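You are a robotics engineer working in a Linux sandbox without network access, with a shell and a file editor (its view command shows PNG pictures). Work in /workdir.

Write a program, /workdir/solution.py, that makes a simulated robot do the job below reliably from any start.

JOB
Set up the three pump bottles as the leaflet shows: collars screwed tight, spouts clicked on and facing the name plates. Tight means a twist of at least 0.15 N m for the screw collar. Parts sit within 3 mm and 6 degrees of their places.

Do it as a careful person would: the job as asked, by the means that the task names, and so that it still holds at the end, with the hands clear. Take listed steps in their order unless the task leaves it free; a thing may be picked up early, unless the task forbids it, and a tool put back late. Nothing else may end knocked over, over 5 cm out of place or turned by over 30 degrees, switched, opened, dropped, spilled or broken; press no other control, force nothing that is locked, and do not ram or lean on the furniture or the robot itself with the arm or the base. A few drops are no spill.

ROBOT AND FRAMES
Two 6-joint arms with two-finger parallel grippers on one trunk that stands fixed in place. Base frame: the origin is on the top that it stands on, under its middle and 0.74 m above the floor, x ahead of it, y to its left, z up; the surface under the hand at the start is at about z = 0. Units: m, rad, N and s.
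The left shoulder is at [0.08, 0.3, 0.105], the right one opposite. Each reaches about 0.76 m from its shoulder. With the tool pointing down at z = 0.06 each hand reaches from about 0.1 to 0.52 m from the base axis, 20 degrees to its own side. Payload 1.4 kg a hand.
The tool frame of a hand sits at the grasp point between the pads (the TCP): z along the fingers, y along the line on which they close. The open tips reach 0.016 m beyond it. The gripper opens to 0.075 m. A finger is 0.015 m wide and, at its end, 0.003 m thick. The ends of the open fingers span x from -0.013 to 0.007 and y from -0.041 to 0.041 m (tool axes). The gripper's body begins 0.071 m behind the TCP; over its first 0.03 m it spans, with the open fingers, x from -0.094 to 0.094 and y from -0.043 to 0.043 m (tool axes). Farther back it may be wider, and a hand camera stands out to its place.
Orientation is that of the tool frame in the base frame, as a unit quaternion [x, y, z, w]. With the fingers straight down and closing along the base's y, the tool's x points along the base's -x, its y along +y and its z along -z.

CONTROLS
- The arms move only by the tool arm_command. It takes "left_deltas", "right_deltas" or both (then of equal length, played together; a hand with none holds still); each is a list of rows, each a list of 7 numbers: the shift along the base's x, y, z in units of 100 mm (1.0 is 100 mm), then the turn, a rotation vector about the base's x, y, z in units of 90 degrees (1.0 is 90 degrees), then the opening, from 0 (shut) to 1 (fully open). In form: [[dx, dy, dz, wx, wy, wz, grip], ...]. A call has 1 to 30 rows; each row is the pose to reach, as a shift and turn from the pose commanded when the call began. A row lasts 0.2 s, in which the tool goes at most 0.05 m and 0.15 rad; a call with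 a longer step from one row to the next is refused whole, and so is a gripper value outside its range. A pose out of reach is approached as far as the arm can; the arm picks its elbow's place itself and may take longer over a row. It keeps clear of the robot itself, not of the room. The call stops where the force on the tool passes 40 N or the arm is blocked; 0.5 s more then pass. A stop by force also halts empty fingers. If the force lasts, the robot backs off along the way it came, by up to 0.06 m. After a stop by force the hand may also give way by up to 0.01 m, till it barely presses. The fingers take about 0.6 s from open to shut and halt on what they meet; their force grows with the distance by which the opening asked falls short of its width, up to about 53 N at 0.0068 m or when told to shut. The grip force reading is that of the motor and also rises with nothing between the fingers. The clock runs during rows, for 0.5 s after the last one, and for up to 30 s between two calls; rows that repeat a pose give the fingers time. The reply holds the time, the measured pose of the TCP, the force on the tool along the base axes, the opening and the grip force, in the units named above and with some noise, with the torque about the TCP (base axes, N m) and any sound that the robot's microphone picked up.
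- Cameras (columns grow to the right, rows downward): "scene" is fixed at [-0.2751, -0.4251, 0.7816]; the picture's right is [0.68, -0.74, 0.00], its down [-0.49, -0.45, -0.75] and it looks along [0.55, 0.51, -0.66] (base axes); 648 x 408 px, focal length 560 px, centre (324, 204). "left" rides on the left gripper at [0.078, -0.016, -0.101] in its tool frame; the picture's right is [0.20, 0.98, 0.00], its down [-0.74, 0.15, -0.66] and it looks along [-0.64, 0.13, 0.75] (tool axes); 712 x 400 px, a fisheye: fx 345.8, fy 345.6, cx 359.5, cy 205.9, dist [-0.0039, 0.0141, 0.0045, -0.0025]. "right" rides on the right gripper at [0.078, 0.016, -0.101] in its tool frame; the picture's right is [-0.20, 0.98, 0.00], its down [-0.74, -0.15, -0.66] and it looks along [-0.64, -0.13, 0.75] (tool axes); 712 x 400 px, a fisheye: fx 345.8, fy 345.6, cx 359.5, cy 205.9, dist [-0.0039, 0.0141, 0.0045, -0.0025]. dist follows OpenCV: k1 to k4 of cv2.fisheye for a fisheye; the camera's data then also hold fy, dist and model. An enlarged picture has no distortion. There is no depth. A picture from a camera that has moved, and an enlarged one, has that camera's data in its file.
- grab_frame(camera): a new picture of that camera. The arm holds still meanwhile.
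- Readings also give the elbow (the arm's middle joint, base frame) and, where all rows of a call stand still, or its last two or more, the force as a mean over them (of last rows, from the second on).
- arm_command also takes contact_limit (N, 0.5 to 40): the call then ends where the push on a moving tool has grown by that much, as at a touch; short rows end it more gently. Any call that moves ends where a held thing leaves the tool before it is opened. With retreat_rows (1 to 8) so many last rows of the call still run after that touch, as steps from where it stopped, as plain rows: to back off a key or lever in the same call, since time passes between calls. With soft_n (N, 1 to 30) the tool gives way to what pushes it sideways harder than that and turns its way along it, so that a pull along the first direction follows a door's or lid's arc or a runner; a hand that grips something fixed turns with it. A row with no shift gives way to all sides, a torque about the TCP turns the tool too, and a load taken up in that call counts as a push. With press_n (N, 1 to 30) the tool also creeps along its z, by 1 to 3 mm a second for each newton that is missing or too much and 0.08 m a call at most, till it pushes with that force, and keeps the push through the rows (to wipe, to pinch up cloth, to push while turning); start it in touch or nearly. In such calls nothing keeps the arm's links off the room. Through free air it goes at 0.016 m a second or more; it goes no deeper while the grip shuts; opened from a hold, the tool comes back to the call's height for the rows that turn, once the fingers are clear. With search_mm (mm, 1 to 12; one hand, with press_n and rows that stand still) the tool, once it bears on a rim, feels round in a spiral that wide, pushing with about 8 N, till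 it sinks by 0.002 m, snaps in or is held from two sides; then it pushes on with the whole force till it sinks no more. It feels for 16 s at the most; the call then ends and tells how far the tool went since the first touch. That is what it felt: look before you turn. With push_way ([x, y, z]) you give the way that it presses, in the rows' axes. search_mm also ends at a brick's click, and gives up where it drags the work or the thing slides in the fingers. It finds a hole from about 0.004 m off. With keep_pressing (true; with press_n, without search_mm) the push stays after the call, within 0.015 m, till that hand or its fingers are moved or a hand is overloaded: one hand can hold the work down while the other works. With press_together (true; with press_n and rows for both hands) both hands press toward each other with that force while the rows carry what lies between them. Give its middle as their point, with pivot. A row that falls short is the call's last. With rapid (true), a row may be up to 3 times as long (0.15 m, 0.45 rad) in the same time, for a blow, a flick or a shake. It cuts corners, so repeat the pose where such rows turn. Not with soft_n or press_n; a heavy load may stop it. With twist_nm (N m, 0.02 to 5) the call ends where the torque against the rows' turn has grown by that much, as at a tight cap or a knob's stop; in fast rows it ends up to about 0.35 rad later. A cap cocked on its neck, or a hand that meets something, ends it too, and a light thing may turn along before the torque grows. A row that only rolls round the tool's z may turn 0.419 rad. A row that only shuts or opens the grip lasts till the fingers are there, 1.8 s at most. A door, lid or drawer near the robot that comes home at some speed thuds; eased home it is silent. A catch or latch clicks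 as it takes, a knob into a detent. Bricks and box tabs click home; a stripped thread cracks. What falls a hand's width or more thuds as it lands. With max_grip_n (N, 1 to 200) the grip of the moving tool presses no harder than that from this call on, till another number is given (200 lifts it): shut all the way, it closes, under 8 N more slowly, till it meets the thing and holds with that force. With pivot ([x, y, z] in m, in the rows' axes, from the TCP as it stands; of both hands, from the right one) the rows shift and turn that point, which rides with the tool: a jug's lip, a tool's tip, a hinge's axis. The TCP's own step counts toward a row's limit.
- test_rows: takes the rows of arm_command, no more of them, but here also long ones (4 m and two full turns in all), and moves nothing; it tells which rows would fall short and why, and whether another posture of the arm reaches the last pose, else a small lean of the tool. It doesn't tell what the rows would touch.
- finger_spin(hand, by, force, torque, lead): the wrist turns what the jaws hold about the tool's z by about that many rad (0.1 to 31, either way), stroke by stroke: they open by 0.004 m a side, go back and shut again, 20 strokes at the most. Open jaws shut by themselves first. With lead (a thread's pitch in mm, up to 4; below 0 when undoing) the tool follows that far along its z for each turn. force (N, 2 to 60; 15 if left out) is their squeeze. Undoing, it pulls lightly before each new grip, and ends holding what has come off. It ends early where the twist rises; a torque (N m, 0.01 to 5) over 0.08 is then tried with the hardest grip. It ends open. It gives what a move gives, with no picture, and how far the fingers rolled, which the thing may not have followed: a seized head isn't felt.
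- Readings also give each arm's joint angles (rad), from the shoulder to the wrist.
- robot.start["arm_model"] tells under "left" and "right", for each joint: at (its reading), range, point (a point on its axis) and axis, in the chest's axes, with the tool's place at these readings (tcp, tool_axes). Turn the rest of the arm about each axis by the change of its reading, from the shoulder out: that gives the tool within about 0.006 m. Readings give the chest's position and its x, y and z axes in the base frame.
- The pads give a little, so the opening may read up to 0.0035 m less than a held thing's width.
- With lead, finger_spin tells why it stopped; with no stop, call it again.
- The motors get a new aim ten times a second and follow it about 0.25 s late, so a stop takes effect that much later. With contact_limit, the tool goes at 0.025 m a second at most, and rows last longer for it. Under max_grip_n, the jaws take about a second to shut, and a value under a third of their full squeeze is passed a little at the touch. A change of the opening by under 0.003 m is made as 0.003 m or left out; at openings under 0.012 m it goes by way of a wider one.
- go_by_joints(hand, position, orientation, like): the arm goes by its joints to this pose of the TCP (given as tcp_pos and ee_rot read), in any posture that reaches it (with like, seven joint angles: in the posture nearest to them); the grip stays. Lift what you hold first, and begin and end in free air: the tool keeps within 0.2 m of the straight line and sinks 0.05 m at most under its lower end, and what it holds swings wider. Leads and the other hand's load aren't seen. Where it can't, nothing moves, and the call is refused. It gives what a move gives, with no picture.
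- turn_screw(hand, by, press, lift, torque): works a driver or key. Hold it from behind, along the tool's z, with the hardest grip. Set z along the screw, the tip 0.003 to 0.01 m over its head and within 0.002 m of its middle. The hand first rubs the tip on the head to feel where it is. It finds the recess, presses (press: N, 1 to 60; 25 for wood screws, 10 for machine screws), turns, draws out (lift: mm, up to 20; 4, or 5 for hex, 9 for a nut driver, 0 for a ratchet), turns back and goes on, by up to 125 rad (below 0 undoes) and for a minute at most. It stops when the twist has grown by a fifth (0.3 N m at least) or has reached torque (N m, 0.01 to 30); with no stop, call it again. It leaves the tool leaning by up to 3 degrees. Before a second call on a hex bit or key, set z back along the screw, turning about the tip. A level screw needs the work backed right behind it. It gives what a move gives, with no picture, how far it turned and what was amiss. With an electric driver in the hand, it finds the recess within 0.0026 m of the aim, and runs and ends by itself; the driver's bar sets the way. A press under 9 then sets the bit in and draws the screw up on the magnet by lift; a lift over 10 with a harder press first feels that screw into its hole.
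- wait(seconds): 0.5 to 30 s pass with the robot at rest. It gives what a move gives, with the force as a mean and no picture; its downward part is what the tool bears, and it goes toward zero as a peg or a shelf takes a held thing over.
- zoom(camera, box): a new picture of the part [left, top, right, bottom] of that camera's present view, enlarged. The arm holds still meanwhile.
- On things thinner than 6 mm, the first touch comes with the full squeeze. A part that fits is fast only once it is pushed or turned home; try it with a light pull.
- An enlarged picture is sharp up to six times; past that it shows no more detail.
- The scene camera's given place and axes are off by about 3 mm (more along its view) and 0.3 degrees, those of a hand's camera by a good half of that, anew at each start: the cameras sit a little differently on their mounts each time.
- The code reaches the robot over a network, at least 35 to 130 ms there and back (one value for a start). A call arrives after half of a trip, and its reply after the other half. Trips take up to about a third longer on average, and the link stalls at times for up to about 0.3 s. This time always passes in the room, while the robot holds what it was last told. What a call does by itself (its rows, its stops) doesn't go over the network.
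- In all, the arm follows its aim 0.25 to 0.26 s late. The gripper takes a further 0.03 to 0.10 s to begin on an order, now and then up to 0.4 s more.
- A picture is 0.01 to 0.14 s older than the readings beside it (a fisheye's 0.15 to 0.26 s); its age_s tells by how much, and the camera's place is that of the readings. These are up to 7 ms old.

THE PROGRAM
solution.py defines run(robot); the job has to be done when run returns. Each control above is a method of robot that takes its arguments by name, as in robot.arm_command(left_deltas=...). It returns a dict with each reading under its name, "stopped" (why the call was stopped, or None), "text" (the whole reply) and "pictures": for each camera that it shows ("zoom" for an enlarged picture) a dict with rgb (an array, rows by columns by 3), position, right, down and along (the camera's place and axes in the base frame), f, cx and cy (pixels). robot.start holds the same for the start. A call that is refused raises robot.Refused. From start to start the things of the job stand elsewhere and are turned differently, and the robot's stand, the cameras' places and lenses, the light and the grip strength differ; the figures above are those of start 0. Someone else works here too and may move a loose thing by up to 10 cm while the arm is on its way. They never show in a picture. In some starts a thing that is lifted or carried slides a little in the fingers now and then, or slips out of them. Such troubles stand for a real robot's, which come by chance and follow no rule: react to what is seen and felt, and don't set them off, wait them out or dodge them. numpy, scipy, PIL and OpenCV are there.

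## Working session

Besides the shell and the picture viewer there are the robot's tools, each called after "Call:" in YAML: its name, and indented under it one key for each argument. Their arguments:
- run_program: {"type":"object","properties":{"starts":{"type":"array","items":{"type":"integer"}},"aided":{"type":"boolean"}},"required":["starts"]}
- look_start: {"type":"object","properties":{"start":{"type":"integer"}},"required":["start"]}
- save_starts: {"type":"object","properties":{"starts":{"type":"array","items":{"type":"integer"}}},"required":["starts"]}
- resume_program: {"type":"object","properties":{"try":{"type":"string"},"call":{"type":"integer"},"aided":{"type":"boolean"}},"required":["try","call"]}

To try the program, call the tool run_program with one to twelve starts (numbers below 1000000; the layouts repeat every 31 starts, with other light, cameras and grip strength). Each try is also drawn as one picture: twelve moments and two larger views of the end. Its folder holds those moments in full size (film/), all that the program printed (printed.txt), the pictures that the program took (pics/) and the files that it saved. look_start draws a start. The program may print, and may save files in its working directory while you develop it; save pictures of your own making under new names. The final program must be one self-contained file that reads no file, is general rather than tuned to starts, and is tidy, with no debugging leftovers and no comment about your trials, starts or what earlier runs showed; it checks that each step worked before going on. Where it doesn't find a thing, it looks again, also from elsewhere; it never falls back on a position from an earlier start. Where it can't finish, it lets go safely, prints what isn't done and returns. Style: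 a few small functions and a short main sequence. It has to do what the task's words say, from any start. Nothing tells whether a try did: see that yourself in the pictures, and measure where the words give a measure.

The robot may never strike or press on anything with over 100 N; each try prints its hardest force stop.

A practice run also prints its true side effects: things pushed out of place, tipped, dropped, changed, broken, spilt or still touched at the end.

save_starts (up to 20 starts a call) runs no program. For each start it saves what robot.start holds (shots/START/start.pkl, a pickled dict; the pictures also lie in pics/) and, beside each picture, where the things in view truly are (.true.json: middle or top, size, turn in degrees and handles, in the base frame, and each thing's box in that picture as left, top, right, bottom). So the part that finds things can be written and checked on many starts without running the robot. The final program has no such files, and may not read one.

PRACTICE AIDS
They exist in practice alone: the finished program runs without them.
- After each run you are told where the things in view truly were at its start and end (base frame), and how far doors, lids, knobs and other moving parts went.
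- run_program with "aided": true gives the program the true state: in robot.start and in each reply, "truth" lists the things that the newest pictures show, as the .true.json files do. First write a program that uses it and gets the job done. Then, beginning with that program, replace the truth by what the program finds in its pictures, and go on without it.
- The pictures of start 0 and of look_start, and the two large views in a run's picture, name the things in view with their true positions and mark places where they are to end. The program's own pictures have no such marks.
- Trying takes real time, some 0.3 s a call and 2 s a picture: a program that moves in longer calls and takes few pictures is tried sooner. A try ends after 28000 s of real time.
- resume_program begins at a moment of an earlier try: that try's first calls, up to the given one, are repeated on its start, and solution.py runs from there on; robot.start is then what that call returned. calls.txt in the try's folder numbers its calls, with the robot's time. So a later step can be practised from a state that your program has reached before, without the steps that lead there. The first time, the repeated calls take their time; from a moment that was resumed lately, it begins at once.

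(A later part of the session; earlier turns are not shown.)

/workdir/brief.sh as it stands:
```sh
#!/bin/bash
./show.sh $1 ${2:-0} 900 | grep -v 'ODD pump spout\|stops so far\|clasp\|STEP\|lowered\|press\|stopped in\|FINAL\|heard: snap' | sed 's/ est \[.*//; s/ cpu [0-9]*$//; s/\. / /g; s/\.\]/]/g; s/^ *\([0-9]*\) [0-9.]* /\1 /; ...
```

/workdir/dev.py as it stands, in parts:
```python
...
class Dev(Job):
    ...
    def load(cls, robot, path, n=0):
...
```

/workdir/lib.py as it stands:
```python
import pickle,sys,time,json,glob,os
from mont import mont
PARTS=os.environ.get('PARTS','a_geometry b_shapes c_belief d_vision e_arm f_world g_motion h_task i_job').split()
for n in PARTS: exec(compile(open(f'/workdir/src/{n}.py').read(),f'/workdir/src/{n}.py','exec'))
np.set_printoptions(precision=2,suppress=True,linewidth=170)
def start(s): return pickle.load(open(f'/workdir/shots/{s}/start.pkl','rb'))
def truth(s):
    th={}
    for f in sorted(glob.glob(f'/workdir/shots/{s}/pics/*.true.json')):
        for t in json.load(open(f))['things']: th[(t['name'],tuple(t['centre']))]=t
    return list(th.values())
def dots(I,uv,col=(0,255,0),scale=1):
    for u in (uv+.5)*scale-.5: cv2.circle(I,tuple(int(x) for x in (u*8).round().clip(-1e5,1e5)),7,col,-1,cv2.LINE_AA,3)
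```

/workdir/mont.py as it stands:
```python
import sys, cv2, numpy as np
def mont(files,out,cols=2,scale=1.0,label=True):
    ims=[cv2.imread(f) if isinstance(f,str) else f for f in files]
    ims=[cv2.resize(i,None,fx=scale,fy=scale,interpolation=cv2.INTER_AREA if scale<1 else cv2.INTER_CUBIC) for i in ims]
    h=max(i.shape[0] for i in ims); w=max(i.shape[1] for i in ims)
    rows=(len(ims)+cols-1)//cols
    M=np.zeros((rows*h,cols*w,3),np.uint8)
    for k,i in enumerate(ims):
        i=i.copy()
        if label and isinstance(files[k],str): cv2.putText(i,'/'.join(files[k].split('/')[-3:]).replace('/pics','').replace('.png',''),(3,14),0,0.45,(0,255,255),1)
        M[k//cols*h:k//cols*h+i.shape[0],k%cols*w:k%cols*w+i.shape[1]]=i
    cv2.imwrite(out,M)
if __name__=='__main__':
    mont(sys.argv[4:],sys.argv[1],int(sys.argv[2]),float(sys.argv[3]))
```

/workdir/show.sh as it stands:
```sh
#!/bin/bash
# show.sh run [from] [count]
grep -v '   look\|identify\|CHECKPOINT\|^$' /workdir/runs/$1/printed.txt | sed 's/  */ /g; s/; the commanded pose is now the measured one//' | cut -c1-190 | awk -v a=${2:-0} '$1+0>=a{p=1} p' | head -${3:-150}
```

Call:
run_program:
  starts: [1,3]
  aided: true

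```text
start 1: the program ran to its end; ended at 1614 s after 882 calls; force stops 0; side effects: none; picture: runs/032_start1/film.png
truly, at the start (base frame, m): blue square bottle middle [0.356, -0.273, 0.052], turned -65.0 degrees; white pump middle [0.434, 0.213, 0.072], turned 93.0 degrees; blue name plate middle [0.376, 0.137, 0.024], turned -87.0 degrees; cream square bottle middle [0.454, -0.113, 0.052], turned -112.0 degrees; white pump middle [0.372, 0.209, 0.072], turned 93.0 degrees; cream name plate middle [0.314, 0.134, 0.024], turned -87.0 degrees; red square bottle middle [0.092, 0.069, 0.052], turned 59.0 degrees; white pump middle [0.31, 0.205, 0.072], turned 93.0 degrees; red name plate middle [0.438, 0.141, 0.024], turned -87.0 degrees; screw collar middle [0.203, 0.203, 0.008], turned 89.0 degrees; pump spout middle [0.198, 0.068, 0.011], turned 45.0 degrees; screw collar middle [0.208, -0.101, 0.008], turned -85.0 degrees; pump spout middle [0.282, -0.218, 0.011], turned 24.0 degrees; screw collar middle [0.506, 0.224, 0.008], turned -135.0 degrees; pump spout middle [0.159, -0.021, 0.011], turned -133.0 degrees; medium hair roller middle [0.363, 0.311, 0.031], turned 90.0 degrees
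truly, at the end (base frame, m): blue square bottle middle [0.355, 0.035, 0.06], turned 0.0 degrees; white pump middle [0.356, -0.115, 0.086], turned 71.0 degrees; blue name plate middle [0.304, 0.034, 0.038], turned -90.0 degrees; cream square bottle middle [0.354, -0.04, 0.06], turned -89.0 degrees; white pump middle [0.355, -0.041, 0.086], turned 44.0 degrees; cream name plate middle [0.303, -0.041, 0.038], turned -90.0 degrees; red square bottle middle [0.355, -0.116, 0.06], turned -90.0 degrees; white pump middle [0.356, 0.035, 0.086], turned 75.0 degrees; red name plate middle [0.304, -0.116, 0.038], turned -91.0 degrees; screw collar middle [0.355, 0.035, 0.109], turned 38.0 degrees; pump spout middle [0.341, 0.034, 0.149], turned -89.0 degrees; screw collar middle [0.355, -0.116, 0.109], turned -62.0 degrees; screw collar middle [0.354, -0.04, 0.109], turned 178.0 degrees; pump spout middle [0.341, -0.116, 0.149], turned -87.0 degrees; toy duck middle [0.21, -0.52, 0.021], turned -60.0 degrees; large hair roller middle [0.235, 0.445, 0.031], turned 90.0 degrees
o23? sp16? na98 na93
 861   look s z  tr86 bo100
 862   look l z [ 0.1  0.2  0.3 -0.   0.1  0. ] fi93 fi100 tr97 bo96 bo90 pu87 co67 co94 co63 sp6? na96 na98
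 864   look l z [-0.2  0.2 -0.  -0.1  0.  -0. ] fi93 fi99 tr97 bo91 bo90 pu75 co96 co68 sp15? sp69 na94 na95
 864 1582.7   lined [1. 0.] [-0.9 -0.6  4.8 -0.8  0.7  1.6] | TRUE [ 303. -115.   54.] foot 38 yaw -90 tilt 3 est [ 304. -115.]
 866   look l z [ 0.  -0.6 -0.1 -0.   0.   0. ] fi93 fi100 tr97 bo75 bo95 pu12? co90 co59 sp0? na98 na93
 866 1585.9   entered [ 0.2  0.6 -5.7  0.4 -0.2  1.7] | TRUE [ 303. -114.   44.] foot 28 yaw -90 tilt 3 est [ 305. -114.]
 868   look l z [0.3 0.  0.  0.  0.  0. ] fi93 fi100 tr96 bo65 bo98 pu10? co82 co56 sp0? na98 na95
 870   look l z [-0.4  0.3 -0.2  0.  -0.1 -0. ] fi93 fi100 tr53 bo80 bo98 pu10? co78 co56 sp0? na94 na88
 872   look l z [-0.6  0.3  0.2 -0.  -0.  -0. ] fi93 fi100 tr99 bo70 bo93 pu10? co80 co60 sp0? na91 na86
 874   look l z [-0.5  0.2 -0.2  0.  -0.1 -0. ] fi93 fi100 tr77 bo84 bo95 pu3? co70 co53 sp0? na93 na93
 876   look l z [-0.4 -0.  -0.3  0.  -0.  -0. ] fi94 fi99 tr61 bo79 bo91 pu10? co57 co64 sp0? na89 na93
 876 1600.3   lowered [ 1.1 -0.6  4.8  0.2 -1.4  0.3] lag [-0.8  4.   2.8 -0.1 -4.9 -0.9] F [-2. -5. 15.] w 44.0
 880   look l w [ 1.  -0.1  0.8  0.  -0.  -0.1] tr68 fi88 fi96 tr98 ra97 bo90 bo70 bo82 pu68 pu77 co80 co72 co59 sp0? sp36! sp40! na96 na85 na87
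 880 1606.4   SITS name plate [ 0.9 -0.5  0.3  0.   0.1 -0.8] | TRUE [ 304. -116.   38.] foot 22 yaw -91 tilt 4 est [ 306. -115.]
 880 1606.4 CHECKPOINT 880
FINAL blue square bottle [355.  35.  60.] foot 8 yaw 0 tilt 0
FINAL white pump [ 356. -115.   86.] foot 24 yaw 71 tilt 0
FINAL blue name plate [304.  34.  38.] foot 22 yaw -90 tilt 4
FINAL cream square bottle [354. -40.  60.] foot 8 yaw -89 tilt 0
FINAL white pump [355. -41.  86.] foot 24 yaw 44 tilt 0
FINAL cream name plate [303. -41.  38.] foot 22 yaw -90 tilt 0
FINAL red square bottle [ 355. -116.   60.] foot 8 yaw -90 tilt 0
FINAL white pump [356.  35.  86.] foot 24 yaw 75 tilt 0
FINAL red name plate [ 304. -116.   38.] foot 22 yaw -91 tilt 4
FINAL screw collar [355.  35. 109.] foot 100 yaw 38 tilt 0
FINAL pump spout [341.  34. 149.] foot 138 yaw -89 tilt 0
FINAL screw collar [ 355. -116.  109.] foot 100 yaw -62 tilt 0
FINAL pump spout [340. -41. 149.] foot 138 yaw -88 tilt 0
FINAL screw collar [354. -40. 109.] foot 100 yaw 178 tilt 0
FINAL pump spout [ 341. -116.  149.] foot 138 yaw -87 tilt 0
 882 1613.5 END cpu 340 real 2685

start 3: the program ran to its end; ended at 1321 s after 709 calls; force stops 0; side effects: none; picture: runs/032_start3/film.png
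truly, at the start (base frame, m): blue square bottle middle [0.403, -0.308, 0.052], turned -173.0 degrees; white pump middle [0.447, 0.108, 0.072], turned 95.0 degrees; blue name plate middle [0.391, 0.031, 0.024], turned -85.0 degrees; cream square bottle middle [0.448, -0.205, 0.052], turned 34.0 degrees; white pump middle [0.385, 0.103, 0.072], turned 95.0 degrees; cream name plate middle [0.329, 0.026, 0.024], turned -85.0 degrees; red square bottle middle [0.263, -0.406, 0.052], turned 90.0 degrees; white pump middle [0.323, 0.098, 0.072], turned 95.0 degrees; red name plate middle [0.453, 0.037, 0.024], turned -85.0 degrees; screw collar middle [0.226, -0.006, 0.008], turned 1.0 degrees; pump spout middle [0.079, 0.128, 0.011], turned -174.0 degrees; screw collar middle [0.253, 0.084, 0.008], turned 37.0 degrees; pump spout middle [0.21, -0.183, 0.011], turned -170.0 degrees; screw collar middle [0.158, -0.006, 0.008], turned 158.0 degrees; pump spout middle [0.15, -0.189, 0.011], turned 13.0 degrees; small hair roller middle [0.363, 0.278, 0.031], turned 90.0 degrees
truly, at the end (base frame, m): blue square bottle middle [0.354, -0.066, 0.06], turned 179.0 degrees; white pump middle [0.354, -0.065, 0.086], turned 14.0 degrees; blue name plate middle [0.303, -0.064, 0.038], turned -90.0 degrees; cream square bottle middle [0.354, -0.14, 0.06], turned -2.0 degrees; white pump middle [0.354, -0.14, 0.086], turned 10.0 degrees; cream name plate middle [0.303, -0.139, 0.038], turned -89.0 degrees; red square bottle middle [0.355, -0.215, 0.06], turned -1.0 degrees; white pump middle [0.355, -0.215, 0.086], turned 41.0 degrees; red name plate middle [0.302, -0.214, 0.038], turned -90.0 degrees; screw collar middle [0.354, -0.14, 0.109], turned -50.0 degrees; pump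 spout middle [0.34, -0.065, 0.149], turned -89.0 degrees; screw collar middle [0.354, -0.066, 0.109], turned 132.0 degrees; pump spout middle [0.339, -0.14, 0.149], turned -91.0 degrees; screw collar middle [0.355, -0.215, 0.109], turned 105.0 degrees; pump spout middle [0.34, -0.215, 0.149], turned -90.0 degrees; toy duck middle [0.21, -0.62, 0.021], turned -60.0 degrees
7
 688 1286.7   clasp [ 0.3  0.6  0.7 -0.1 -0.2  0.2] w 44.4
 690   look r z [ 0.6  0.6 -0.  -0.  -0.   0.2] fi99 fi92 tr97 ra69 bo88 na95
 692   look r w [-1.  -0.7  0.3  0.3  0.   0.1] tr74 fi93 fi87 tr96 ra84 bo89 bo87 bo58 pu97 pu81 co66 co83 sp43! sp65 na87 na71 ~na66 na71 na85
 693   look r z [ 0.  -0.1  0.2  0.   0.  -0. ] fi97 fi91 tr84 ra86 bo93 bo48? pu78 co82 co79 sp31! sp82 na98 na90
 695   look s z  tr94 ra100 bo68 co51 na67
 696   look r z [ 0.3  0.7 -0.1 -0.1 -0.1 -0.1] fi98 fi91 tr94 ra90 bo69 bo79 pu66 co50 co85 sp28! na100 na100
 698   look r z [ 0.2  0.1 -0.2 -0.1  0.1 -0.1] fi99 fi90 tr78 ra89 bo77 bo73 pu87 pu88 co74 co74 sp53 na100 na91
 698 1301.1   lined [0. 0.] [ 0.3  0.9  3.4  0.6 -2.8 -0.3] | TRUE [303. -65.  53.] foot 37 yaw -92 tilt 1 est [301. -67.]
 701   look r z [-0.1 -0.   0.   0.1 -0.  -0. ] fi97 fi89 tr95 ra87 bo71 bo44? pu80 pu77 co89 co62 sp42? na100 na97
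 701 1306.5   entered [ 1.2 -0.4 -4.8 -0.9 -3.2 -0.8] | TRUE [303. -65.  45.] foot 28 yaw -92 tilt 2 est [302. -67.]
 703   look r z [ 0.1  0.2  0.1  0.1  0.  -0. ] fi97 fi92 tr97 ra83 bo65 bo57 pu19? co94 co64 sp31? na100 na92
 703 1309.4   lowered [ 1.3  1.1  1.4 -0.1 -1.4 -0.1] lag [-0.7  0.9 -0.4 -0.6 -1.5 -0.5] F [-5. -3.  2.] w 43.5
 707   look r w [ 0.2 -0.2 -0.  -0.   0.1  0.2] tr72 fi93 fi87 tr97 ra83 bo90 bo70 bo83 pu80 pu54 co67 co87 co61 sp39! sp78 na89 na80 na94
 707 1315.3   SITS name plate [ 0.   1.5 -0.   0.2  0.  -1.2] | TRUE [303. -64.  38.] foot 22 yaw -90 tilt 0 est [302. -66.]
 707 1315.3 CHECKPOINT 707
FINAL blue square bottle [354. -66.  60.] foot 8 yaw 179 tilt 0
FINAL white pump [354. -65.  86.] foot 24 yaw 14 tilt 0
FINAL blue name plate [303. -64.  38.] foot 22 yaw -90 tilt 0
FINAL cream square bottle [ 354. -140.   60.] foot 8 yaw -2 tilt 0
FINAL white pump [ 354. -140.   86.] foot 24 yaw 10 tilt 0
FINAL cream name plate [ 303. -139.   38.] foot 22 yaw -89 tilt 0
FINAL red square bottle [ 355. -215.   60.] foot 8 yaw -1 tilt 0
FINAL white pump [ 355. -215.   86.] foot 24 yaw 41 tilt 0
FINAL red name plate [ 302. -214.   38.] foot 22 yaw -90 tilt 4
FINAL screw collar [ 354. -140.  109.] foot 100 yaw -50 tilt 0
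FINAL pump spout [340. -65. 149.] foot 138 yaw -89 tilt 0
FINAL screw collar [354. -66. 109.] foot 100 yaw 132 tilt 0
FINAL pump spout [ 339. -140.  149.] foot 138 yaw -91 tilt 0
FINAL screw collar [ 355. -215.  109.] foot 100 yaw 105 tilt 0
FINAL pump spout [ 340. -215.  149.] foot 138 yaw -90 tilt 0
 709 1321.3 END cpu 314 real 1982
```

```bash
cd /workdir && ./brief.sh 032_start1 | head -170
```

```text
45 PICK bottle [92 69 -0] right tilt 10
59 lined [0 0] [-0.7 -0 2.7 -0.3 -0.3 -0.2] | [355 -114 88] foot 36 yaw -90 tilt 1
61 entered [0.8 -1.4 -9.5 -1.9 -1 -0.1] | [355 -115 76] foot 23 yaw -90 tilt 3
66 SITS bottle [0.9 -0.9 -0.1 0.3 -0.1 -0.3] | [353 -116 60] foot 8 yaw -90 tilt 0
66 PICK bottle [357 -271 -0] right tilt 20
83 lined [0 0] [0.2 -0.8 5.5 -0.1 0.2 0.1] | [355 35 91] foot 39 yaw 1 tilt 1
85 entered [-0.8 1.5 -9 1.7 1.2 0.1] | [355 35 77] foot 23 yaw 0 tilt 2
91 SITS bottle [0 0.9 -0.4 -0.3 0.1 -0.6] | [353 35 60] foot 8 yaw 0 tilt 0
91 PICK bottle [455 -111 -0] right tilt 10
105 lined [0 0] [-0.7 -0.3 3 0.2 0.1 -0.3] | [354 -40 89] foot 36 yaw -90 tilt 1
107 entered [-1.1 0.2 -9.8 1.4 1.3 -0.2] | [355 -39 76] foot 22 yaw -90 tilt 2
113 SITS bottle [-1.4 1.3 0.2 -0.3 -0.5 0.1] | [353 -41 60] foot 8 yaw -90 tilt 0
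113 PICK pump [310 207 10] left tilt 30
133 lined [0 0] [-0.2 0 2.4 0.3 0.2 0 ] | [353 36 177] foot 115 yaw 75 tilt 0
135 entered [0.6 1.5 -6.5 1.2 1.3 0.2] | [355 36 168] foot 105 yaw 75 tilt 2
145 SITS pump [-1.5 0.3 -0.1 0 0.1 0 ] | [352 35 86] foot 24 yaw 75 tilt 0
145 PICK pump [373 210 10] left tilt 30
160 lined [0 0] [2.1 -0.2 4.9 -0.4 0 -0.2] | [354 -42 178] foot 116 yaw 44 tilt 1
162 entered [1.8 -0.3 -6.1 -0.2 1.6 -0.2] | [355 -43 167] foot 105 yaw 44 tilt 1
170 SITS pump [0.9 1 0.4 -0 0.1 -0 ] | [354 -40 86] foot 24 yaw 45 tilt 0
170 PICK pump [435 214 10] left tilt 42
190 lined [0 0] [0.6 1.4 4.9 0.5 0.1 -0.7] | [352 -112 185] foot 123 yaw 75 tilt 1
192 entered [0.7 2.7 -6.4 1.4 1.1 -0.5] | [354 -112 173] foot 111 yaw 75 tilt 2
202 SITS pump [0.6 -1.2 -0.3 0 0.1 -0 ] | [354 -116 86] foot 24 yaw 78 tilt 0
202 PICK collar [203 204 -0] left tilt 20
213 SLID collar [-0.7 0.2 -3.6 -0.2 -0.9 0.1] | [352 35 165] foot 156 yaw 45 tilt 1
218 lined [0 0] [-0.1 -0.2 3.9 0 0.2 0.1] | [353 35 144] foot 136 yaw 45 tilt 0
220 entered [-0.8 -0.3 -7.6 -0.3 2.5 0.5] | [353 35 133] foot 124 yaw 45 tilt 2
223 lined [0 0] [0.4 0.2 5.6 -0.1 0 -0.1] | [353 35 127] foot 119 yaw 44 tilt 0
225 entered [1 0.1 -6.8 -0.1 1.8 0.3] | [354 34 115] foot 107 yaw 44 tilt 1
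228 SITS collar [0.1 -0 -0.2 -0.2 0.2 0 ] | [353 35 115] foot 107 yaw 44 tilt 0
239 stroke l 120 False Tz [0.12] left 600 gap 5.0 grip 52 | [353 35 115] foot 107 yaw 44 tilt 0
247 stroke l 120 False Tz [0.12] left 481 gap 4.1 grip 53 | [353 35 114] foot 106 yaw -75 tilt 0
256 stroke l 120 False Tz [0.1] left 362 gap 3.2 grip 53 | [353 35 113] foot 105 yaw 166 tilt 0
267 stroke l 120 False Tz [0.11] left 242 gap 2.2 grip 52 | [353 35 112] foot 104 yaw 46 tilt 0
276 stroke l 120 False Tz [0.12] left 122 gap 1.2 grip 53 | [354 35 111] foot 103 yaw -74 tilt 0
288 stroke l 120 False Tz [0.09 0.11 0.1 0.1 0.07] left 2 gap 0.1 grip 53 | [354 35 110] foot 102 yaw 167 tilt 0
299 stroke l 120 True Tz [0.12 0.3 0.48] left -10 gap 0.0 grip 53 | [354 35 109] foot 101 yaw 47 tilt 0
301 PICK collar [209 -100 -0] right tilt 20
316 lined [0 0] [-0.5 0.4 5.6 0.2 0.2 0.2] | [354 -116 147] foot 138 yaw -54 tilt 0
318 entered [-0 -1.9 -11 -0.5 3 -0.1] | [356 -117 130] foot 121 yaw -54 tilt 3
321 lined [0 0] [0.1 0.1 5.6 0.1 0.4 -1 ] | [355 -115 128] foot 119 yaw -54 tilt 0
323 entered [0.8 0.2 -6.7 -0.1 1.7 -1.3] | [356 -114 115] foot 106 yaw -57 tilt 1
326 SITS collar [-0.6 0.3 0.2 -0.3 0.3 -0 ] | [354 -114 115] foot 107 yaw -57 tilt 0
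336 stroke r 130 False Tz [0.1] left 590 gap 5.5 grip 53 | [354 -114 115] foot 107 yaw -57 tilt 0
343 stroke r 130 False Tz [0.09] left 460 gap 4.1 grip 53 | [353 -115 114] foot 105 yaw 173 tilt 0
351 stroke r 130 False Tz [0.08] left 330 gap 3.1 grip 53 | [354 -115 113] foot 104 yaw 43 tilt 0
359 stroke r 130 False Tz [0.14] left 200 gap 2.1 grip 53 | [354 -115 112] foot 103 yaw -87 tilt 0
367 stroke r 130 False Tz [0.1] left 71 gap 1.1 grip 53 | [354 -115 110] foot 102 yaw 143 tilt 0
382 stroke r 130 True Tz [0.11 0.1 0.1 0.08 0.06 0.25 0.44] left -7 gap 0.4 grip 53 | [354 -115 109] foot 101 yaw 14 tilt 0
384 PICK collar [507 225 -0] left tilt 10
407 SITS collar [-0.1 -0.2 0.3 -0.1 0.1 -0 ] | [144 -108 8] foot 0 yaw 125 tilt 0
407 PICK collar [146 -107 0] right tilt 20
425 lined [0 0] [-1.1 0.4 5 0.3 -0.2 0.4] | [353 -39 146] foot 138 yaw -177 tilt 0
427 entered [-1.7 0.6 -8.7 -2.5 -0.1 0.3] | [354 -38 132] foot 123 yaw -177 tilt 2
430 lined [0 0] [-0.1 0.3 4.8 0.1 -0.1 0 ] | [354 -40 127] foot 119 yaw -177 tilt 0
432 entered [0.5 -0.9 -6 -1.5 -0.2 -0 ] | [354 -40 115] foot 107 yaw -179 tilt 1
435 SITS collar [-0 -0.9 0.1 -0.3 -0.2 -0 ] | [354 -41 115] foot 107 yaw -179 tilt 0
445 stroke r 120 False Tz [0.11] left 600 gap 5.1 grip 53 | [354 -41 115] foot 107 yaw -179 tilt 0
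454 stroke r 120 False Tz [0.07] left 480 gap 4.6 grip 52 | [354 -41 114] foot 106 yaw 61 tilt 0
462 stroke r 120 False Tz [0.12] left 361 gap 3.7 grip 53 | [354 -41 113] foot 105 yaw -59 tilt 0
470 stroke r 120 False Tz [0.09] left 241 gap 2.7 grip 53 | [354 -41 112] foot 104 yaw -179 tilt 0
478 stroke r 120 False Tz [0.11] left 121 gap 1.8 grip 53 | [353 -41 111] foot 103 yaw 62 tilt 0
491 stroke r 120 False Tz [0.13 0.09 0.08 0.1 0.12] left 2 gap 0.9 grip 52 | [354 -40 110] foot 102 yaw -59 tilt 0
502 stroke r 120 True Tz [0.16 0.43] left -7 gap 0.7 grip 53 | [354 -40 109] foot 101 yaw -178 tilt 0
504 PICK spout [172 -30 0] right tilt 20
523 lined [0 0] [0 0.2 4.6 0 0.7 1.1] | [338 -115 163] foot 151 yaw -89 tilt 2
525 entered [-1 -0.6 -7.2 1 -1 1.7] | [340 -114 152] foot 141 yaw -89 tilt 1
532 SITS spout [-1 -0.2 -0.3 -0 -0.5 0.9] | [340 -115 149] foot 138 yaw -89 tilt 0
532 PICK spout [278 -204 0] right tilt 20
553 lined [0 0] [0.3 0.1 5 -0.5 0 -0 ] | [339 -40 164] foot 152 yaw -92 tilt 2
555 entered [-0.8 -0.3 -8.6 1.1 -1.6 0.1] | [340 -39 151] foot 140 yaw -92 tilt 1
562 SITS spout [-0.7 0.2 -0.4 0 -0.5 -0 ] | [340 -40 149] foot 138 yaw -92 tilt 0
562 PICK spout [190 79 0] right tilt 30
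582 lined [0 0] [0.3 0.4 4.5 0.2 0.3 -1.1] | [339 35 163] foot 152 yaw -90 tilt 1
584 entered [-1 -0.6 -7.2 1.4 -0.4 -1.1] | [340 36 152] foot 140 yaw -90 tilt 1
591 SITS spout [-0.6 -0.2 0.1 -0 -0.1 -0.2] | [340 35 149] foot 138 yaw -90 tilt 0
591 PICK name plate [316 135 8] right tilt 42
599 SLID name plate [1.5 0.3 0.4 -4.5 3.1 -1.1] | [314 134 66] foot 49 yaw -86 tilt 1
601 SLID name plate [-1.4 -1 31.7 5.7 -3.7 4 ] | [303 -40 63] foot 46 yaw -91 tilt 3
602 SLID name plate [-3.1 0.5 -0.3 -0.9 -2 6.5] | [303 -40 63] foot 46 yaw -91 tilt 3
625 lined [0 0] [13 6.8 33.2 2.6 -6.2 -0.4] | [317 -35 50] foot 34 yaw -103 tilt 1
651 lined [0 0] [17.3 7 32.2 3 -6.7 -1 ] | [320 -35 51] foot 34 yaw -102 tilt 2
657 SLID name plate [2.5 -1.1 2.9 0.7 2.2 0.5] | [322 -35 51] foot 34 yaw -101 tilt 4
677 lined [1 0] [17.6 6.2 33.2 2 -8.8 -2.2] | [320 -35 51] foot 34 yaw -101 tilt 2
680 SLID name plate [-3.8 -0.3 -30 0.5 12.5 -4.6] | [325 -33 51] foot 34 yaw -102 tilt 2
683 SLID name plate [-1.6 -0.2 -0.4 -0.5 -3.8 2.6] | [303 -41 53] foot 36 yaw -95 tilt 3
686 lined [-1 0] [1.5 0.9 6 1.3 -5.8 0.3] | [305 -40 56] foot 39 yaw -97 tilt 3
694 lined [0 1] [-0.2 -0.1 5.6 0.3 -0.5 -0.6] | [305 -41 55] foot 39 yaw -97 tilt 5
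703 lined [0 -1] [0.2 1.9 3.5 0.5 -0.2 -0.7] | [305 -39 53] foot 37 yaw -96 tilt 3
711 lined [2 0] [-1.2 0.7 4.8 0.3 1.6 -0.6] | [304 -40 55] foot 38 yaw -95 tilt 3
722 lined [-2 0] [2.5 0.5 3.7 -0.5 -1.8 -0.5] | [306 -40 54] foot 37 yaw -94 tilt 1
731 lined [1 1] [-0.9 -0.3 4.5 0.3 1.4 -0.5] | [304 -41 54] foot 38 yaw -93 tilt 2
740 lined [-1 -1] [1.1 1.9 4.3 0.7 -0.9 -0.8] | [305 -39 54] foot 38 yaw -93 tilt 1
749 lined [1 -1] [-0.7 1.5 4.3 0.9 0.9 0.1] | [303 -39 54] foot 38 yaw -92 tilt 1
762 lined [-1 1] [1.5 -0.2 3.3 0.2 -2.3 -1.2] | [304 -41 54] foot 37 yaw -93 tilt 1
765 entered [2.6 -0.3 -0.4 -0.8 -2.6 -1.4] | [305 -41 50] foot 34 yaw -93 tilt 2
Trouble: the name plate does not go in
765 RECOVER ['install:1391', 'move:1289', 'enter:1500', 'enter:1250']
779 lined [0 0] [0.7 1.2 5.6 0.5 -1.1 -0.4] | [303 -39 56] foot 39 yaw -91 tilt 2
782 entered [-0.8 -0 -6.6 -1.4 0.7 -0.4] | [302 -40 43] foot 27 yaw -91 tilt 2
787 SITS name plate [0.7 -0.1 -0.2 0.1 -0.4 -0.1] | [303 -41 38] foot 22 yaw -90 tilt 0
787 PICK name plate [378 138 8] left tilt 42
798 SLID name plate [0.1 0.4 0.4 -5.2 -3.3 -0.7] | [374 137 67] foot 51 yaw -87 tilt 1
806 lined [0 0] [0.1 -0.4 3.3 0.2 0.2 0.6] | [303 35 53] foot 37 yaw -90 tilt 3
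808 entered [0.3 0.6 -5.7 0.8 -0.3 0.9] | [303 36 44] foot 28 yaw -90 tilt 4
822 SITS name plate [0.9 -0.4 0.5 0.1 0 -1.9] | [304 34 38] foot 22 yaw -90 tilt 5
822 PICK name plate [440 141 8] left tilt 42
836 SLID name plate [-0.3 0.1 0.7 -4.9 -3.4 -0.2] | [436 141 68] foot 52 yaw -87 tilt 0
844 lined [0 0] [0.7 -0.5 5.4 0.1 -0.5 0.1] | [303 -115 56] foot 39 yaw -92 tilt 1
856 lined [0 0] [0.1 -1.1 5.2 -0.1 0.3 -0.4] | [303 -116 55] foot 39 yaw -92 tilt 3
864 lined [1 0] [-0.9 -0.6 4.8 -0.8 0.7 1.6] | [303 -115 54] foot 38 yaw -90 tilt 3
866 entered [0.2 0.6 -5.7 0.4 -0.2 1.7] | [303 -114 44] foot 28 yaw -90 tilt 3
880 SITS name plate [0.9 -0.5 0.3 0 0.1 -0.8] | [304 -116 38] foot 22 yaw -91 tilt 4
882 END cpu 340 real 2685
```

View /workdir/runs/032_start1/film.png

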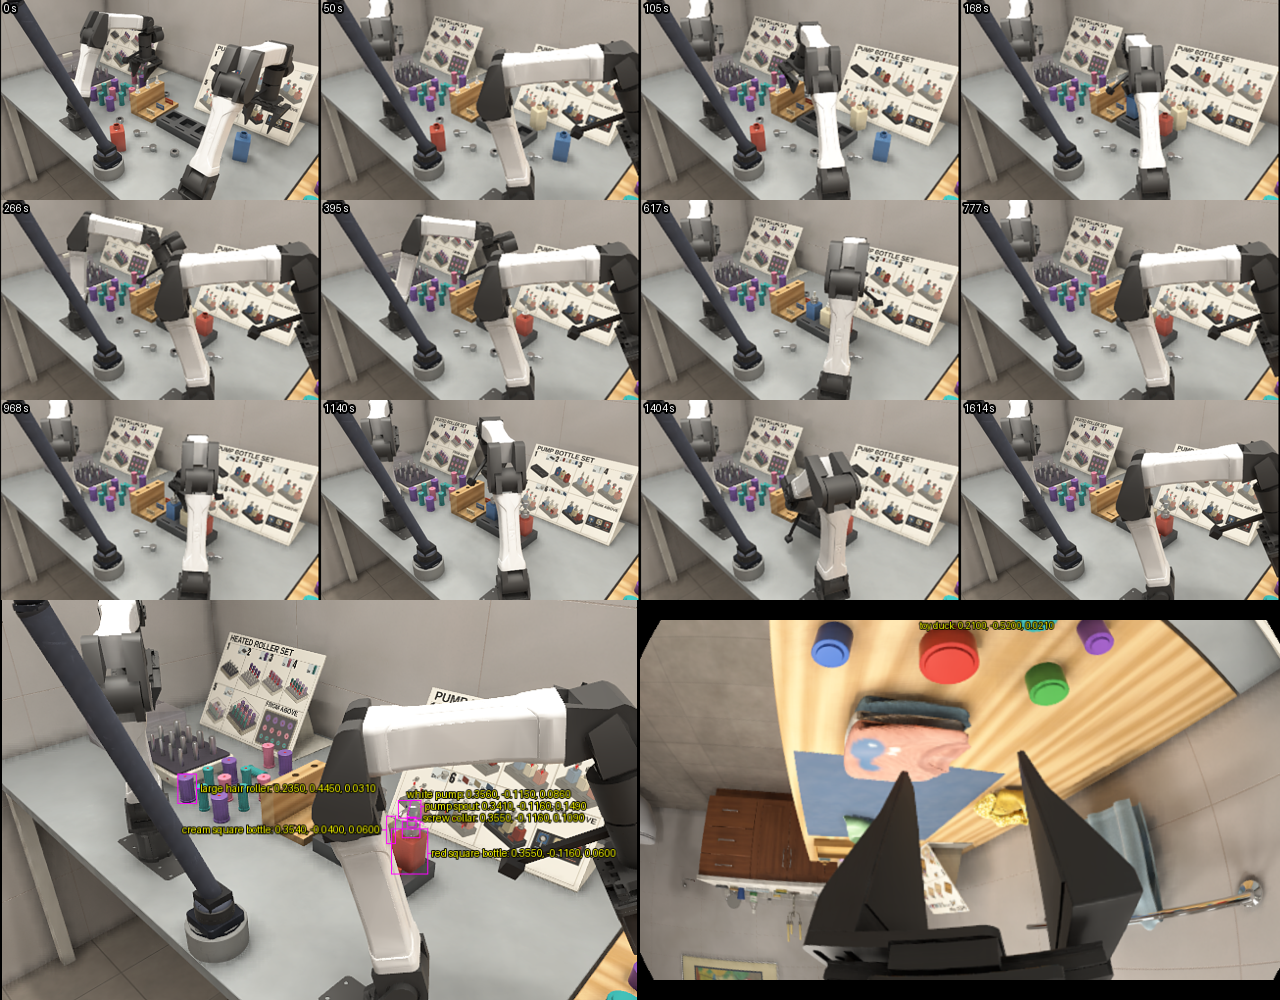

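```bash
cd /workdir && ./brief.sh 032_start3 | grep -v ' lined \| entered ' | grep -v 'stroke.*False' | head -80; sed -n '/^ 597 /,/^ 612 /p' runs/032_start1/printed.txt | cut -c1-200; python3 mont.py /tmp/m.png 3 0.6 runs/032_start1/o0599.jpg runs/032_start1/o0601.jpg runs/032_start1/o0602.jpg
```

```text
43 PICK bottle [262 -408 -0] right tilt 0
68 SITS bottle [-0.2 -0.1 0.7 0.1 -0.3 1 ] | [353 -215 60] foot 8 yaw 1 tilt 0
68 PICK bottle [401 -311 -0] right tilt 10
90 SITS bottle [-0.9 0.4 -0 -0.1 -0.3 -0.3] | [353 -65 60] foot 8 yaw -180 tilt 0
90 PICK bottle [446 -208 -0] right tilt 0
102 RECOVER ['install:1391', 'move:1285', 'pick:1493', 'pick:1198', 'lift:951', 'glide:944', 'drive:935', 'send:919']
106 PICK bottle [444 -207 0] right tilt 0
134 SITS bottle [-0.9 -0.4 1.5 0.4 -0.4 -0.6] | [353 -140 60] foot 8 yaw 0 tilt 0
134 PICK pump [323 96 10] right tilt 30
162 SITS pump [-0.7 -1.5 0.4 -0.3 -0.2 0.1] | [354 -215 86] foot 24 yaw 44 tilt 0
162 PICK pump [385 101 10] right tilt 36
196 SITS pump [0.8 0.2 -0 -0.2 0.1 0 ] | [352 -141 86] foot 24 yaw 15 tilt 0
196 PICK pump [447 105 10] left tilt 36
231 SITS pump [-0.6 -0.4 -0.1 -0.2 0 -0.1] | [353 -63 86] foot 24 yaw 15 tilt 0
231 PICK collar [157 -8 -0] right tilt 10
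262 SITS collar [0.6 0.3 -0.3 -0.4 0.2 0 ] | [354 -215 115] foot 107 yaw 112 tilt 0
310 stroke r 170 True Tz [0.1 0.09 0.09 0.11 0.11 0.14 0.22 0.31 0.41] left -13 gap 0.4 grip 52 | [354 -215 109] foot 101 yaw 153 tilt 0
312 PICK collar [225 -8 -0] right tilt 10
347 SITS collar [-0 1.1 -0.1 -0.4 0.2 0.2] | [354 -140 115] foot 107 yaw -40 tilt 0
404 stroke r 160 True Tz [0.11 0.11 0.13 0.1 0.15 0.14 0.28 0.28 0.4 ] left -14 gap 0.2 grip 49 | [354 -140 109] foot 101 yaw 39 tilt 0
406 PICK collar [253 82 -0] right tilt 15
438 SITS collar [-1.6 0.5 0.6 -0 -0.2 0.1] | [353 -66 115] foot 107 yaw 140 tilt 0
497 stroke r 140 True Tz [0.12 0.1 0.1 0.13 0.23 0.29 0.22 0.43] left -15 gap -0.5 grip 52 | [353 -66 109] foot 101 yaw 160 tilt 0
499 PICK spout [146 -176 0] right tilt 20
537 SITS spout [-0.9 0.1 -0.3 0.1 -0.5 -1 ] | [339 -215 149] foot 138 yaw -91 tilt 0
537 PICK spout [211 -199 0] right tilt 20
566 SITS spout [-0.6 -0.5 -0.4 0 -0.5 -0.1] | [339 -140 149] foot 138 yaw -91 tilt 0
566 PICK spout [80 112 0] right tilt 10
587 SITS spout [-0 -0.1 0.2 -0.1 -0.1 0.6] | [208 -299 11] foot 0 yaw -39 tilt 0
587 PICK spout [217 -291 0] right tilt 20
615 SITS spout [-0.4 -0.2 -0.5 -0 -0.5 -0.5] | [339 -64 149] foot 138 yaw -91 tilt 0
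615 PICK name plate [329 25 8] right tilt 42
623 SLID name plate [0.6 -0.1 0.6 -4 -2.1 -1.4] | [329 26 67] foot 50 yaw -85 tilt 2
643 SITS name plate [-0.3 0.7 0.1 -0 0.1 0.9] | [303 -139 38] foot 22 yaw -89 tilt 0
643 PICK name plate [451 33 8] right tilt 42
651 SLID name plate [-0.5 -0.3 0.4 -4.1 -3.4 -0.7] | [452 37 67] foot 50 yaw -85 tilt 2
680 SITS name plate [-1.1 0.8 -0.3 0.1 -0.1 -0.4] | [302 -214 38] foot 22 yaw -90 tilt 4
680 PICK name plate [391 29 8] right tilt 42
707 SITS name plate [0 1.5 -0 0.2 0 -1.2] | [303 -64 38] foot 22 yaw -90 tilt 0
709 END cpu 314 real 1982
 597 1177.3   clasp [ 1.8  0.6  1.6 -0.5 -0.1 -0.1] w 44.5
 599 1179.8   SLID name plate [ 1.5  0.3  0.4 -4.5  3.1 -1.1] | TRUE [314. 134.  66.] foot 49 yaw -86 tilt 1 est [316. 135.]
 599   look r z [ 0.6  0.1 -0.1 -0.1  0.2  0. ] fi100 fi91 tr92 ra83 bo78 co76 na98
 601 1185.2   SLID name plate [-1.4 -1.  31.7  5.7 -3.7  4. ] | TRUE [303. -40.  63.] foot 46 yaw -91 tilt 3 est [304. -39.]
 601   look r w [-0.3  0.4  0.5 -0.   0.  -0.1] tr78 fi91 fi88 tr95 ra90 bo100 bo88 bo78 pu59 pu69 co87 co64 sp52 sp72 na29 ~na67 na67 na87 na98
 602 1185.2   SLID name plate [-3.1  0.5 -0.3 -0.9 -2.   6.5] | TRUE [303. -40.  63.] foot 46 yaw -91 tilt 3 est [301. -39.]
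 602   look r z [ 0.1 -0.1  0.2 -0.  -0.  -0. ] fi90 fi71 tr91 bo19? bo88 bo68 pu44? pu75 co69 sp45! sp62 na88 na63
 604   look s z  tr98
 605   look r z [-1.1  0.  -0.6 -0.  -0.   0. ] fi92 fi74 tr95 bo82 bo59 pu30? pu77 co82 co58 sp23! sp86 na72
 612   look r z [-0.8 -0.3 -0.2  0.  -0.1 -0.1] fi94 fi71 tr87 bo82 bo56 pu38? pu63 co79 co53 sp23! sp90 na72
```

View /tmp/m.png

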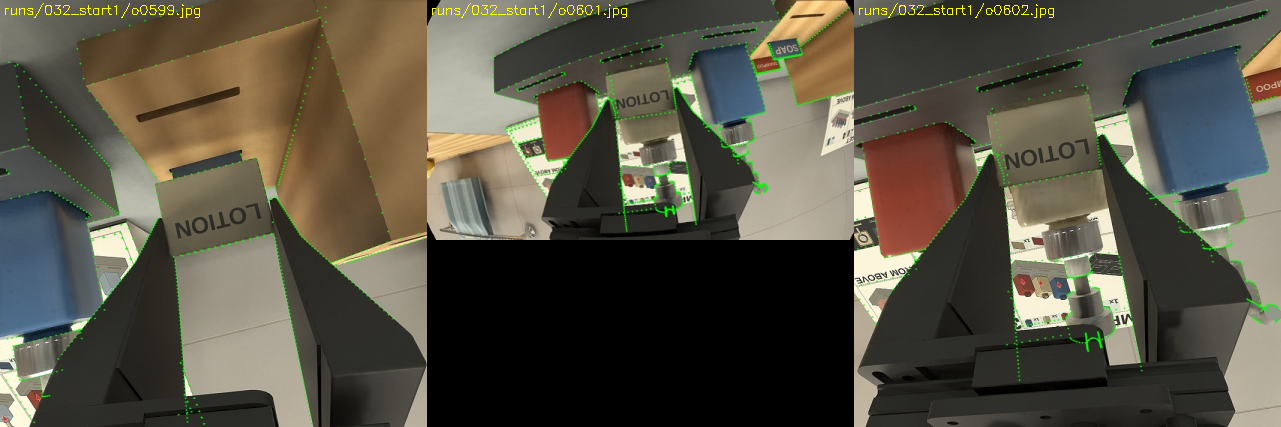

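```bash
cd /workdir && cat > t_yaw.py <<'E'
import pickle, sys, numpy as np
for run in sys.argv[1:]:
    log = pickle.load(open(f'runs/{run}/log.pkl','rb'))
    last = {}
    print(run)
    for n, name, k, r in log:
        if name not in ('zoom','grab_frame'): continue
        for t in r.get('truth', []):
            c = np.array(t['centre'])
            if ('spout' in t['name'] and .145 < c[2] < .151) or 'caddy' in t['name'] or ('bottle' in t['name'] and .058 < c[2] < .062):
                key = t['name'][:10], round(c[1] / .075 + .3) if 'spout' in t['name'] else 0
                if key not in last or abs(last[key] - t['yaw']) > .9:
                    if n > 450: print(f'{n}:{key[0][:6]}{key[1]}={t["yaw"]:.0f}', end=' ')
                    last[key] = t['yaw']
    print()
E
python3 t_yaw.py 032_start1 032_start3; grep -B3 -A3 ' 102 ' runs/032_start3/printed.txt | cut -c1-260
```

```text
032_start1
463:cream 0=-91 492:cream 0=-92 532:pump s-1=-89 562:pump s0=-92 591:pump s1=-90 630:pump s0=-91 638:cream 0=-91 638:pump s0=-90 654:cream 0=-90 664:pump s0=-89 680:pump s0=-90 682:cream 0=-89 682:pump s0=-88 818:blue s0=-1 822:blue s0=0 822:pump s1=-89 872:red sq0=-91 874:pump s-1=-88 880:red sq0=-90 880:pump s-1=-87 
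032_start3
466:blue s0=179 485:blue s0=180 498:blue s0=178 537:pump s-3=-91 566:pump s-2=-91 615:pump s-1=-91 676:red sq0=-1 680:pump s-3=-90 707:blue s0=179 707:pump s-1=-89 
 101  195.7   clasp [-0.6  0.1  0.6 -0.1  0.4  0.7] w 49.9
   [102 arm_command] stopped in row 7 (right hand): the held thing left the tool; the commanded pose is now the measured one
Trouble: stopped in row 7 (right hand): the held thing left the tool; the commanded pose is now the measured one
 102  198.6   RECOVER ['install:1391', 'move:1285', 'pick:1493', 'pick:1198', 'lift:951', 'glide:944', 'drive:935', 'send:919']
 105   look s w  tr94 ra94 bo94 bo88 pu78 pu73 pu76 sp77 sp84 na89 na84 na90
 106  201.8 identify [ 444. -206.   60.] ['bottle']
 106  201.8 PICK bottle [ 444. -207.    0.] right tilt 0 cpu 91
--
 153   look r z [-0.2 -0.3  0.1  0.  -0.   0. ] fi96 fi91 ra100 bo75 bo65 bo87 pu84
 153  282.8   lined [0. 0.] [-0.8 -0.5  4.  -0.6 -0.1  0.4] | TRUE [ 353. -215.  177.] foot 115 yaw 44 tilt 0 est [ 352. -217.]
 155   look r z [ 0.2  0.2  0.1 -0.   0.1 -0.1] fi98 fi92 ra100 bo86 bo71 bo86 pu84
 155  285.7   entered [-1.5 -2.1 -8.2 -3.   1.6  0.8] | TRUE [ 355. -214.  165.] foot 102 yaw 44 tilt 3 est [ 355. -217.]
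 157   look r z [-0.7  0.3  0.5 -0.  -0.1  0. ] fi96 fi93 tr100 bo90 bo74 pu84
 159   look r z [-0.2 -0.2  0.2 -0.1 -0.1  0. ] fi96 fi92 tr97 bo81 bo93 pu87
 159  292.2   lowered [-0.3  0.6  1.4  0.1  0.2  0.3] lag [ 0.4 -0.7  0.8 -1.1  0.8  0.6] F [5. 1. 4.] w 12.8
--
 288  526.2   stroke r 170 False Tz [0.1] left 210 gap 2.3 grip 52 | TRUE [ 354. -215.  112.] foot 104 yaw 133 tilt 0 est [ 352. -218.]
 289   look r w [-0.   0.  -0.3  0.1 -0.1 -0.1] tr68 fi94 fi88 tr91 ra61 ~ra61 ra61 bo91 bo98 bo89 pu77 pu67 pu34! co81 co82 co0? sp44! sp89 sp69 na95
 290  528.5   clasp [ 0.4  0.4 -0.  -0.2  0.  -0.3] w 31.0
 294  544.9   stroke r 170 False Tz [0.11] left 40 gap 0.9 grip 53 | TRUE [ 354. -215.  111.] foot 102 yaw -37 tilt 0 est [ 352. -218.]
 295   look r w [ 0.3 -0.2 -0.2  0.1 -0.1 -0.1] tr67 fi96 fi86 tr95 ra59 ~ra60 ra59 bo91 bo96 bo96 pu74 pu57 pu31! co75 co71 sp38! sp88 sp77 na94
 297   look r w [-0.1  0.4 -0.1 -0.  -0.  -0. ] tr66 fi96 fi88 tr92 ra59 ~ra58 ra59 bo91 bo96 bo91 pu73 pu60 pu33! co78 co81 co0? sp48! sp88 sp75 na95
 298  550.1   clasp [-0.5 -0.4  0.4  0.  -0.1 -0.8] w 30.4
--
 477   look r w [-0.1  0.3 -0.  -0.  -0.1  0. ] tr76 fi95 fi88 tr92 ra91 bo75 pu71 pu63 co89 co92 sp82 na91 na96
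 479   look r w [ 0.3 -0.2  0.   0.   0.  -0. ] tr76 fi95 fi88 tr97 ra89 bo80 pu74 pu47? co92 co95 sp82 na91 na98
 480  911.8   clasp [ 0.3 -1.  -0.4 -1.1  0.4 -2.2] w 30.7
 484  925.1   stroke r 140 False Tz [0.11] left 21 gap -0.0 grip 52 | TRUE [354. -66. 110.] foot 102 yaw -60 tilt 0 est [352. -69.]
 485   look r w [-0.2  0.1 -0.  -0.1 -0.1  0. ] tr75 fi91 fi88 tr95 ra89 bo87 pu71 pu65 co89 co93 sp77 na96 na96
 486  927.0   clasp [-0.7 -0.1  1.  -0.  -0.4  0.8] w 30.7
 497  946.6   stroke r 140 True Tz [0.12 0.1  0.1  0.13 0.23 0.29 0.22 0.43] left -15 gap -0.5 grip 52 | TRUE [353. -66. 109.] foot 101 yaw 160 tilt 0 est [352. -68.]
```

```bash
cd /workdir && cp -r src old/src_032 && cat ed.py && python3 - <<'E'
import pickle, numpy as np
log = pickle.load(open('runs/032_start3/log.pkl','rb'))
for n, name, k, r in log:
    if 100 <= n <= 104: print(n, name, r.get('time'), r.get('right_tcp_pos'), r.get('right_grip_width'), r.get('stopped'), len(k.get('right_deltas', [])))
E
cat t_fake.py
```

```text
def sub(f,a,b):
    f='/workdir/src/'+f+'.py' if '.' not in f else f
    s=open(f).read(); assert s.count(a)==1,(f,a,s.count(a)); open(f,'w').write(s.replace(a,b))
def between(f,a,b,new):
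    f='/workdir/src/'+f+'.py' if '.' not in f else f
    s=open(f).read(); assert s.count(a)==1,(f,a,s.count(a)); i=s.index(a); j=s.index(b,i+1) if b else len(s); open(f,'w').write(s[:i]+new+s[j:])
100 grab_frame None None None None 0
101 arm_command 195.7 [0.4446, -0.2026, 0.0731] 0.0499 None 1
102 arm_command 198.6 [0.446, -0.2045, 0.1233] 0.0 stopped in row 7 (right hand): the held thing left the tool; the commanded pose is now the measured one 9
103 arm_command 199.6 [0.446, -0.2046, 0.1231] 0.0119 None 1
104 arm_command 201.8 [0.4484, -0.2039, 0.1679] 0.0119 None 8
# offline: fake robot with ideal motion, truth-filled world; tests planner only
from lib import *
class Fake:
    Refused=RuntimeError
    def __init__(s,st): s.start=st; s.t=0; s.T={h:pose(st[h+'_tcp_pos'],Rotation.from_quat(st[h+'_ee_rot']).as_rotvec()) for h in('left','right')}; s.w={'left':.075,'right':.075}
    def rep(s):
        r={'stopped':None,'text':''}
        for h,T in s.T.items(): r.update({h+'_tcp_pos':T[:3,3],h+'_ee_rot':Rotation.from_matrix(T[:3,:3]).as_quat(),h+'_grip_width':s.w[h]})
        return r
    def go_by_joints(s,hand,position,orientation): s.T[hand]=pose(position,Rotation.from_quat(orientation).as_rotvec()); return s.rep()
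    def arm_command(s,**k):
        for h in s.T:
            rows=k.get(h+'_deltas')
            if rows is None: continue
            T0=prev=s.T[h]; s.t+=.2*len(rows)+.5
            for r in np.array(rows):
                T=pose(turn=r[3:6]*np.pi/2)@T0; T[:3,3]=T0[:3,3]+r[:3]/10; d=twist(inv(prev)@T); prev=T
                assert norm(d[:3])<=.05 and norm(d[3:])<=.15,d
            s.T[h]=T; s.w[h]=r[6]*.075
        return s.rep()
def world(s,cls=None):
    st=start(s); W=(cls or Job)(Fake(st)); W.identify=lambda *a:0
    W.robot.grab_frame=lambda camera:{'pictures':st['pictures']}
    f=f'/tmp/fix{s}.pkl'
    if not os.path.exists(f):
        p=W.shoot(); res=[]
        for th in W.things[:3]:
            reg=W.tray.pose()[:2,3]+[[.12,-.15],[.26,.15]] if th is W.leaflet else W.region()
            c=W.candidates(p,th.shape,reg); print(s,th.name,[(round(a,2),(T[:2,3]/MM).round()) for a,T in c[:2]])
            th.put(None,c[0][1] if c else None,ON_TABLE); res.append(th.rest); W.home=W.tray.pose()
        pickle.dump(res,open(f,'wb'))
    for th,T in zip(W.things,pickle.load(open(f,'rb'))): th.put(None,T,ON_TABLE)
    if s==13: W.tray.put(None,at(.339,-.352),ON_TABLE); W.leaflet.rest=at(.52,-.352)
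    W.home=W.tray.pose()
    tr=truth(s); pu=sorted([t['centre'] for t in tr if t['name']=='white pump'])
    if len(pu)==3:
        pu=np.array(pu); yaw=np.arctan2(*(pu[2]-pu[0])[1::-1]); W.rack.put(None,at(*pu[1,:2],0,yaw)@at(0,-.0424),ON_TABLE)
    for key,ths in(('bottle',W.bottles),('collar',W.collars),('spout',W.spouts)):
        for th,t in zip(ths,[t for t in tr if key in t['name']]):
            T=at(*t['centre'][:2],0,(t['yaw']-90)*DEG); th.put(None,T@at(-.0145) if key=='spout' else T,ON_TABLE)
            if key=='bottle': th.tints=[TINTS[t['name'].split()[0]]]
    return W
if __name__=='__main__':
  for s in map(int,sys.argv[1:]):
    W=world(s); W.unfold(); t0=time.time(); out=[]
    for p,c in zip(W.plates,('cream','blue','red')): p.tints=[TINTS[c]]
    for ths in (W.bottles,W.pumps,W.collars,W.spouts,W.plates):
        sh=ths[0].shape
        for _ in range(3):
            P=[p for p in W.open_pairs(ths) if p[0].known()]
            if not P: th,col=W.open_pairs(ths)[0]; out.append('?')
            else:
                th,col=min(P,key=lambda p:W.plan(p[0],W.seat(sh,p[1]))[0]); seat=W.seat(sh,col)
                c,a,g=W.plan(th,seat)
                if np.isinf(c):
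                    so=W.stopover(th,seat); c,a,g=W.plan(th,so); out.append(f"[{a.name[0].upper()}{round(np.arctan2(-g[2,0],-g[2,2])/DEG)}:{c:.1f}]"); th.put(so.parent,so.rest,LOOSE); c,a,g=W.plan(th,seat)
                out.append(f"{th.name[0]}{a.name[0].upper()}{round(np.arctan2(-g[2,0],-g[2,2])/DEG)}:{c:.1f}")
            seat=W.seat(sh,col); th.put(seat.parent,seat.rest,LOOSE); W.seated[sh,col]=th
            if sh is COLLAR: a,g,sp=W.longest_stroke(th); out.append(f'({a.name[0]}{sp/DEG:.0f})')
    print(s,*out,f'{time.time()-t0:.0f}s',flush=True)
```

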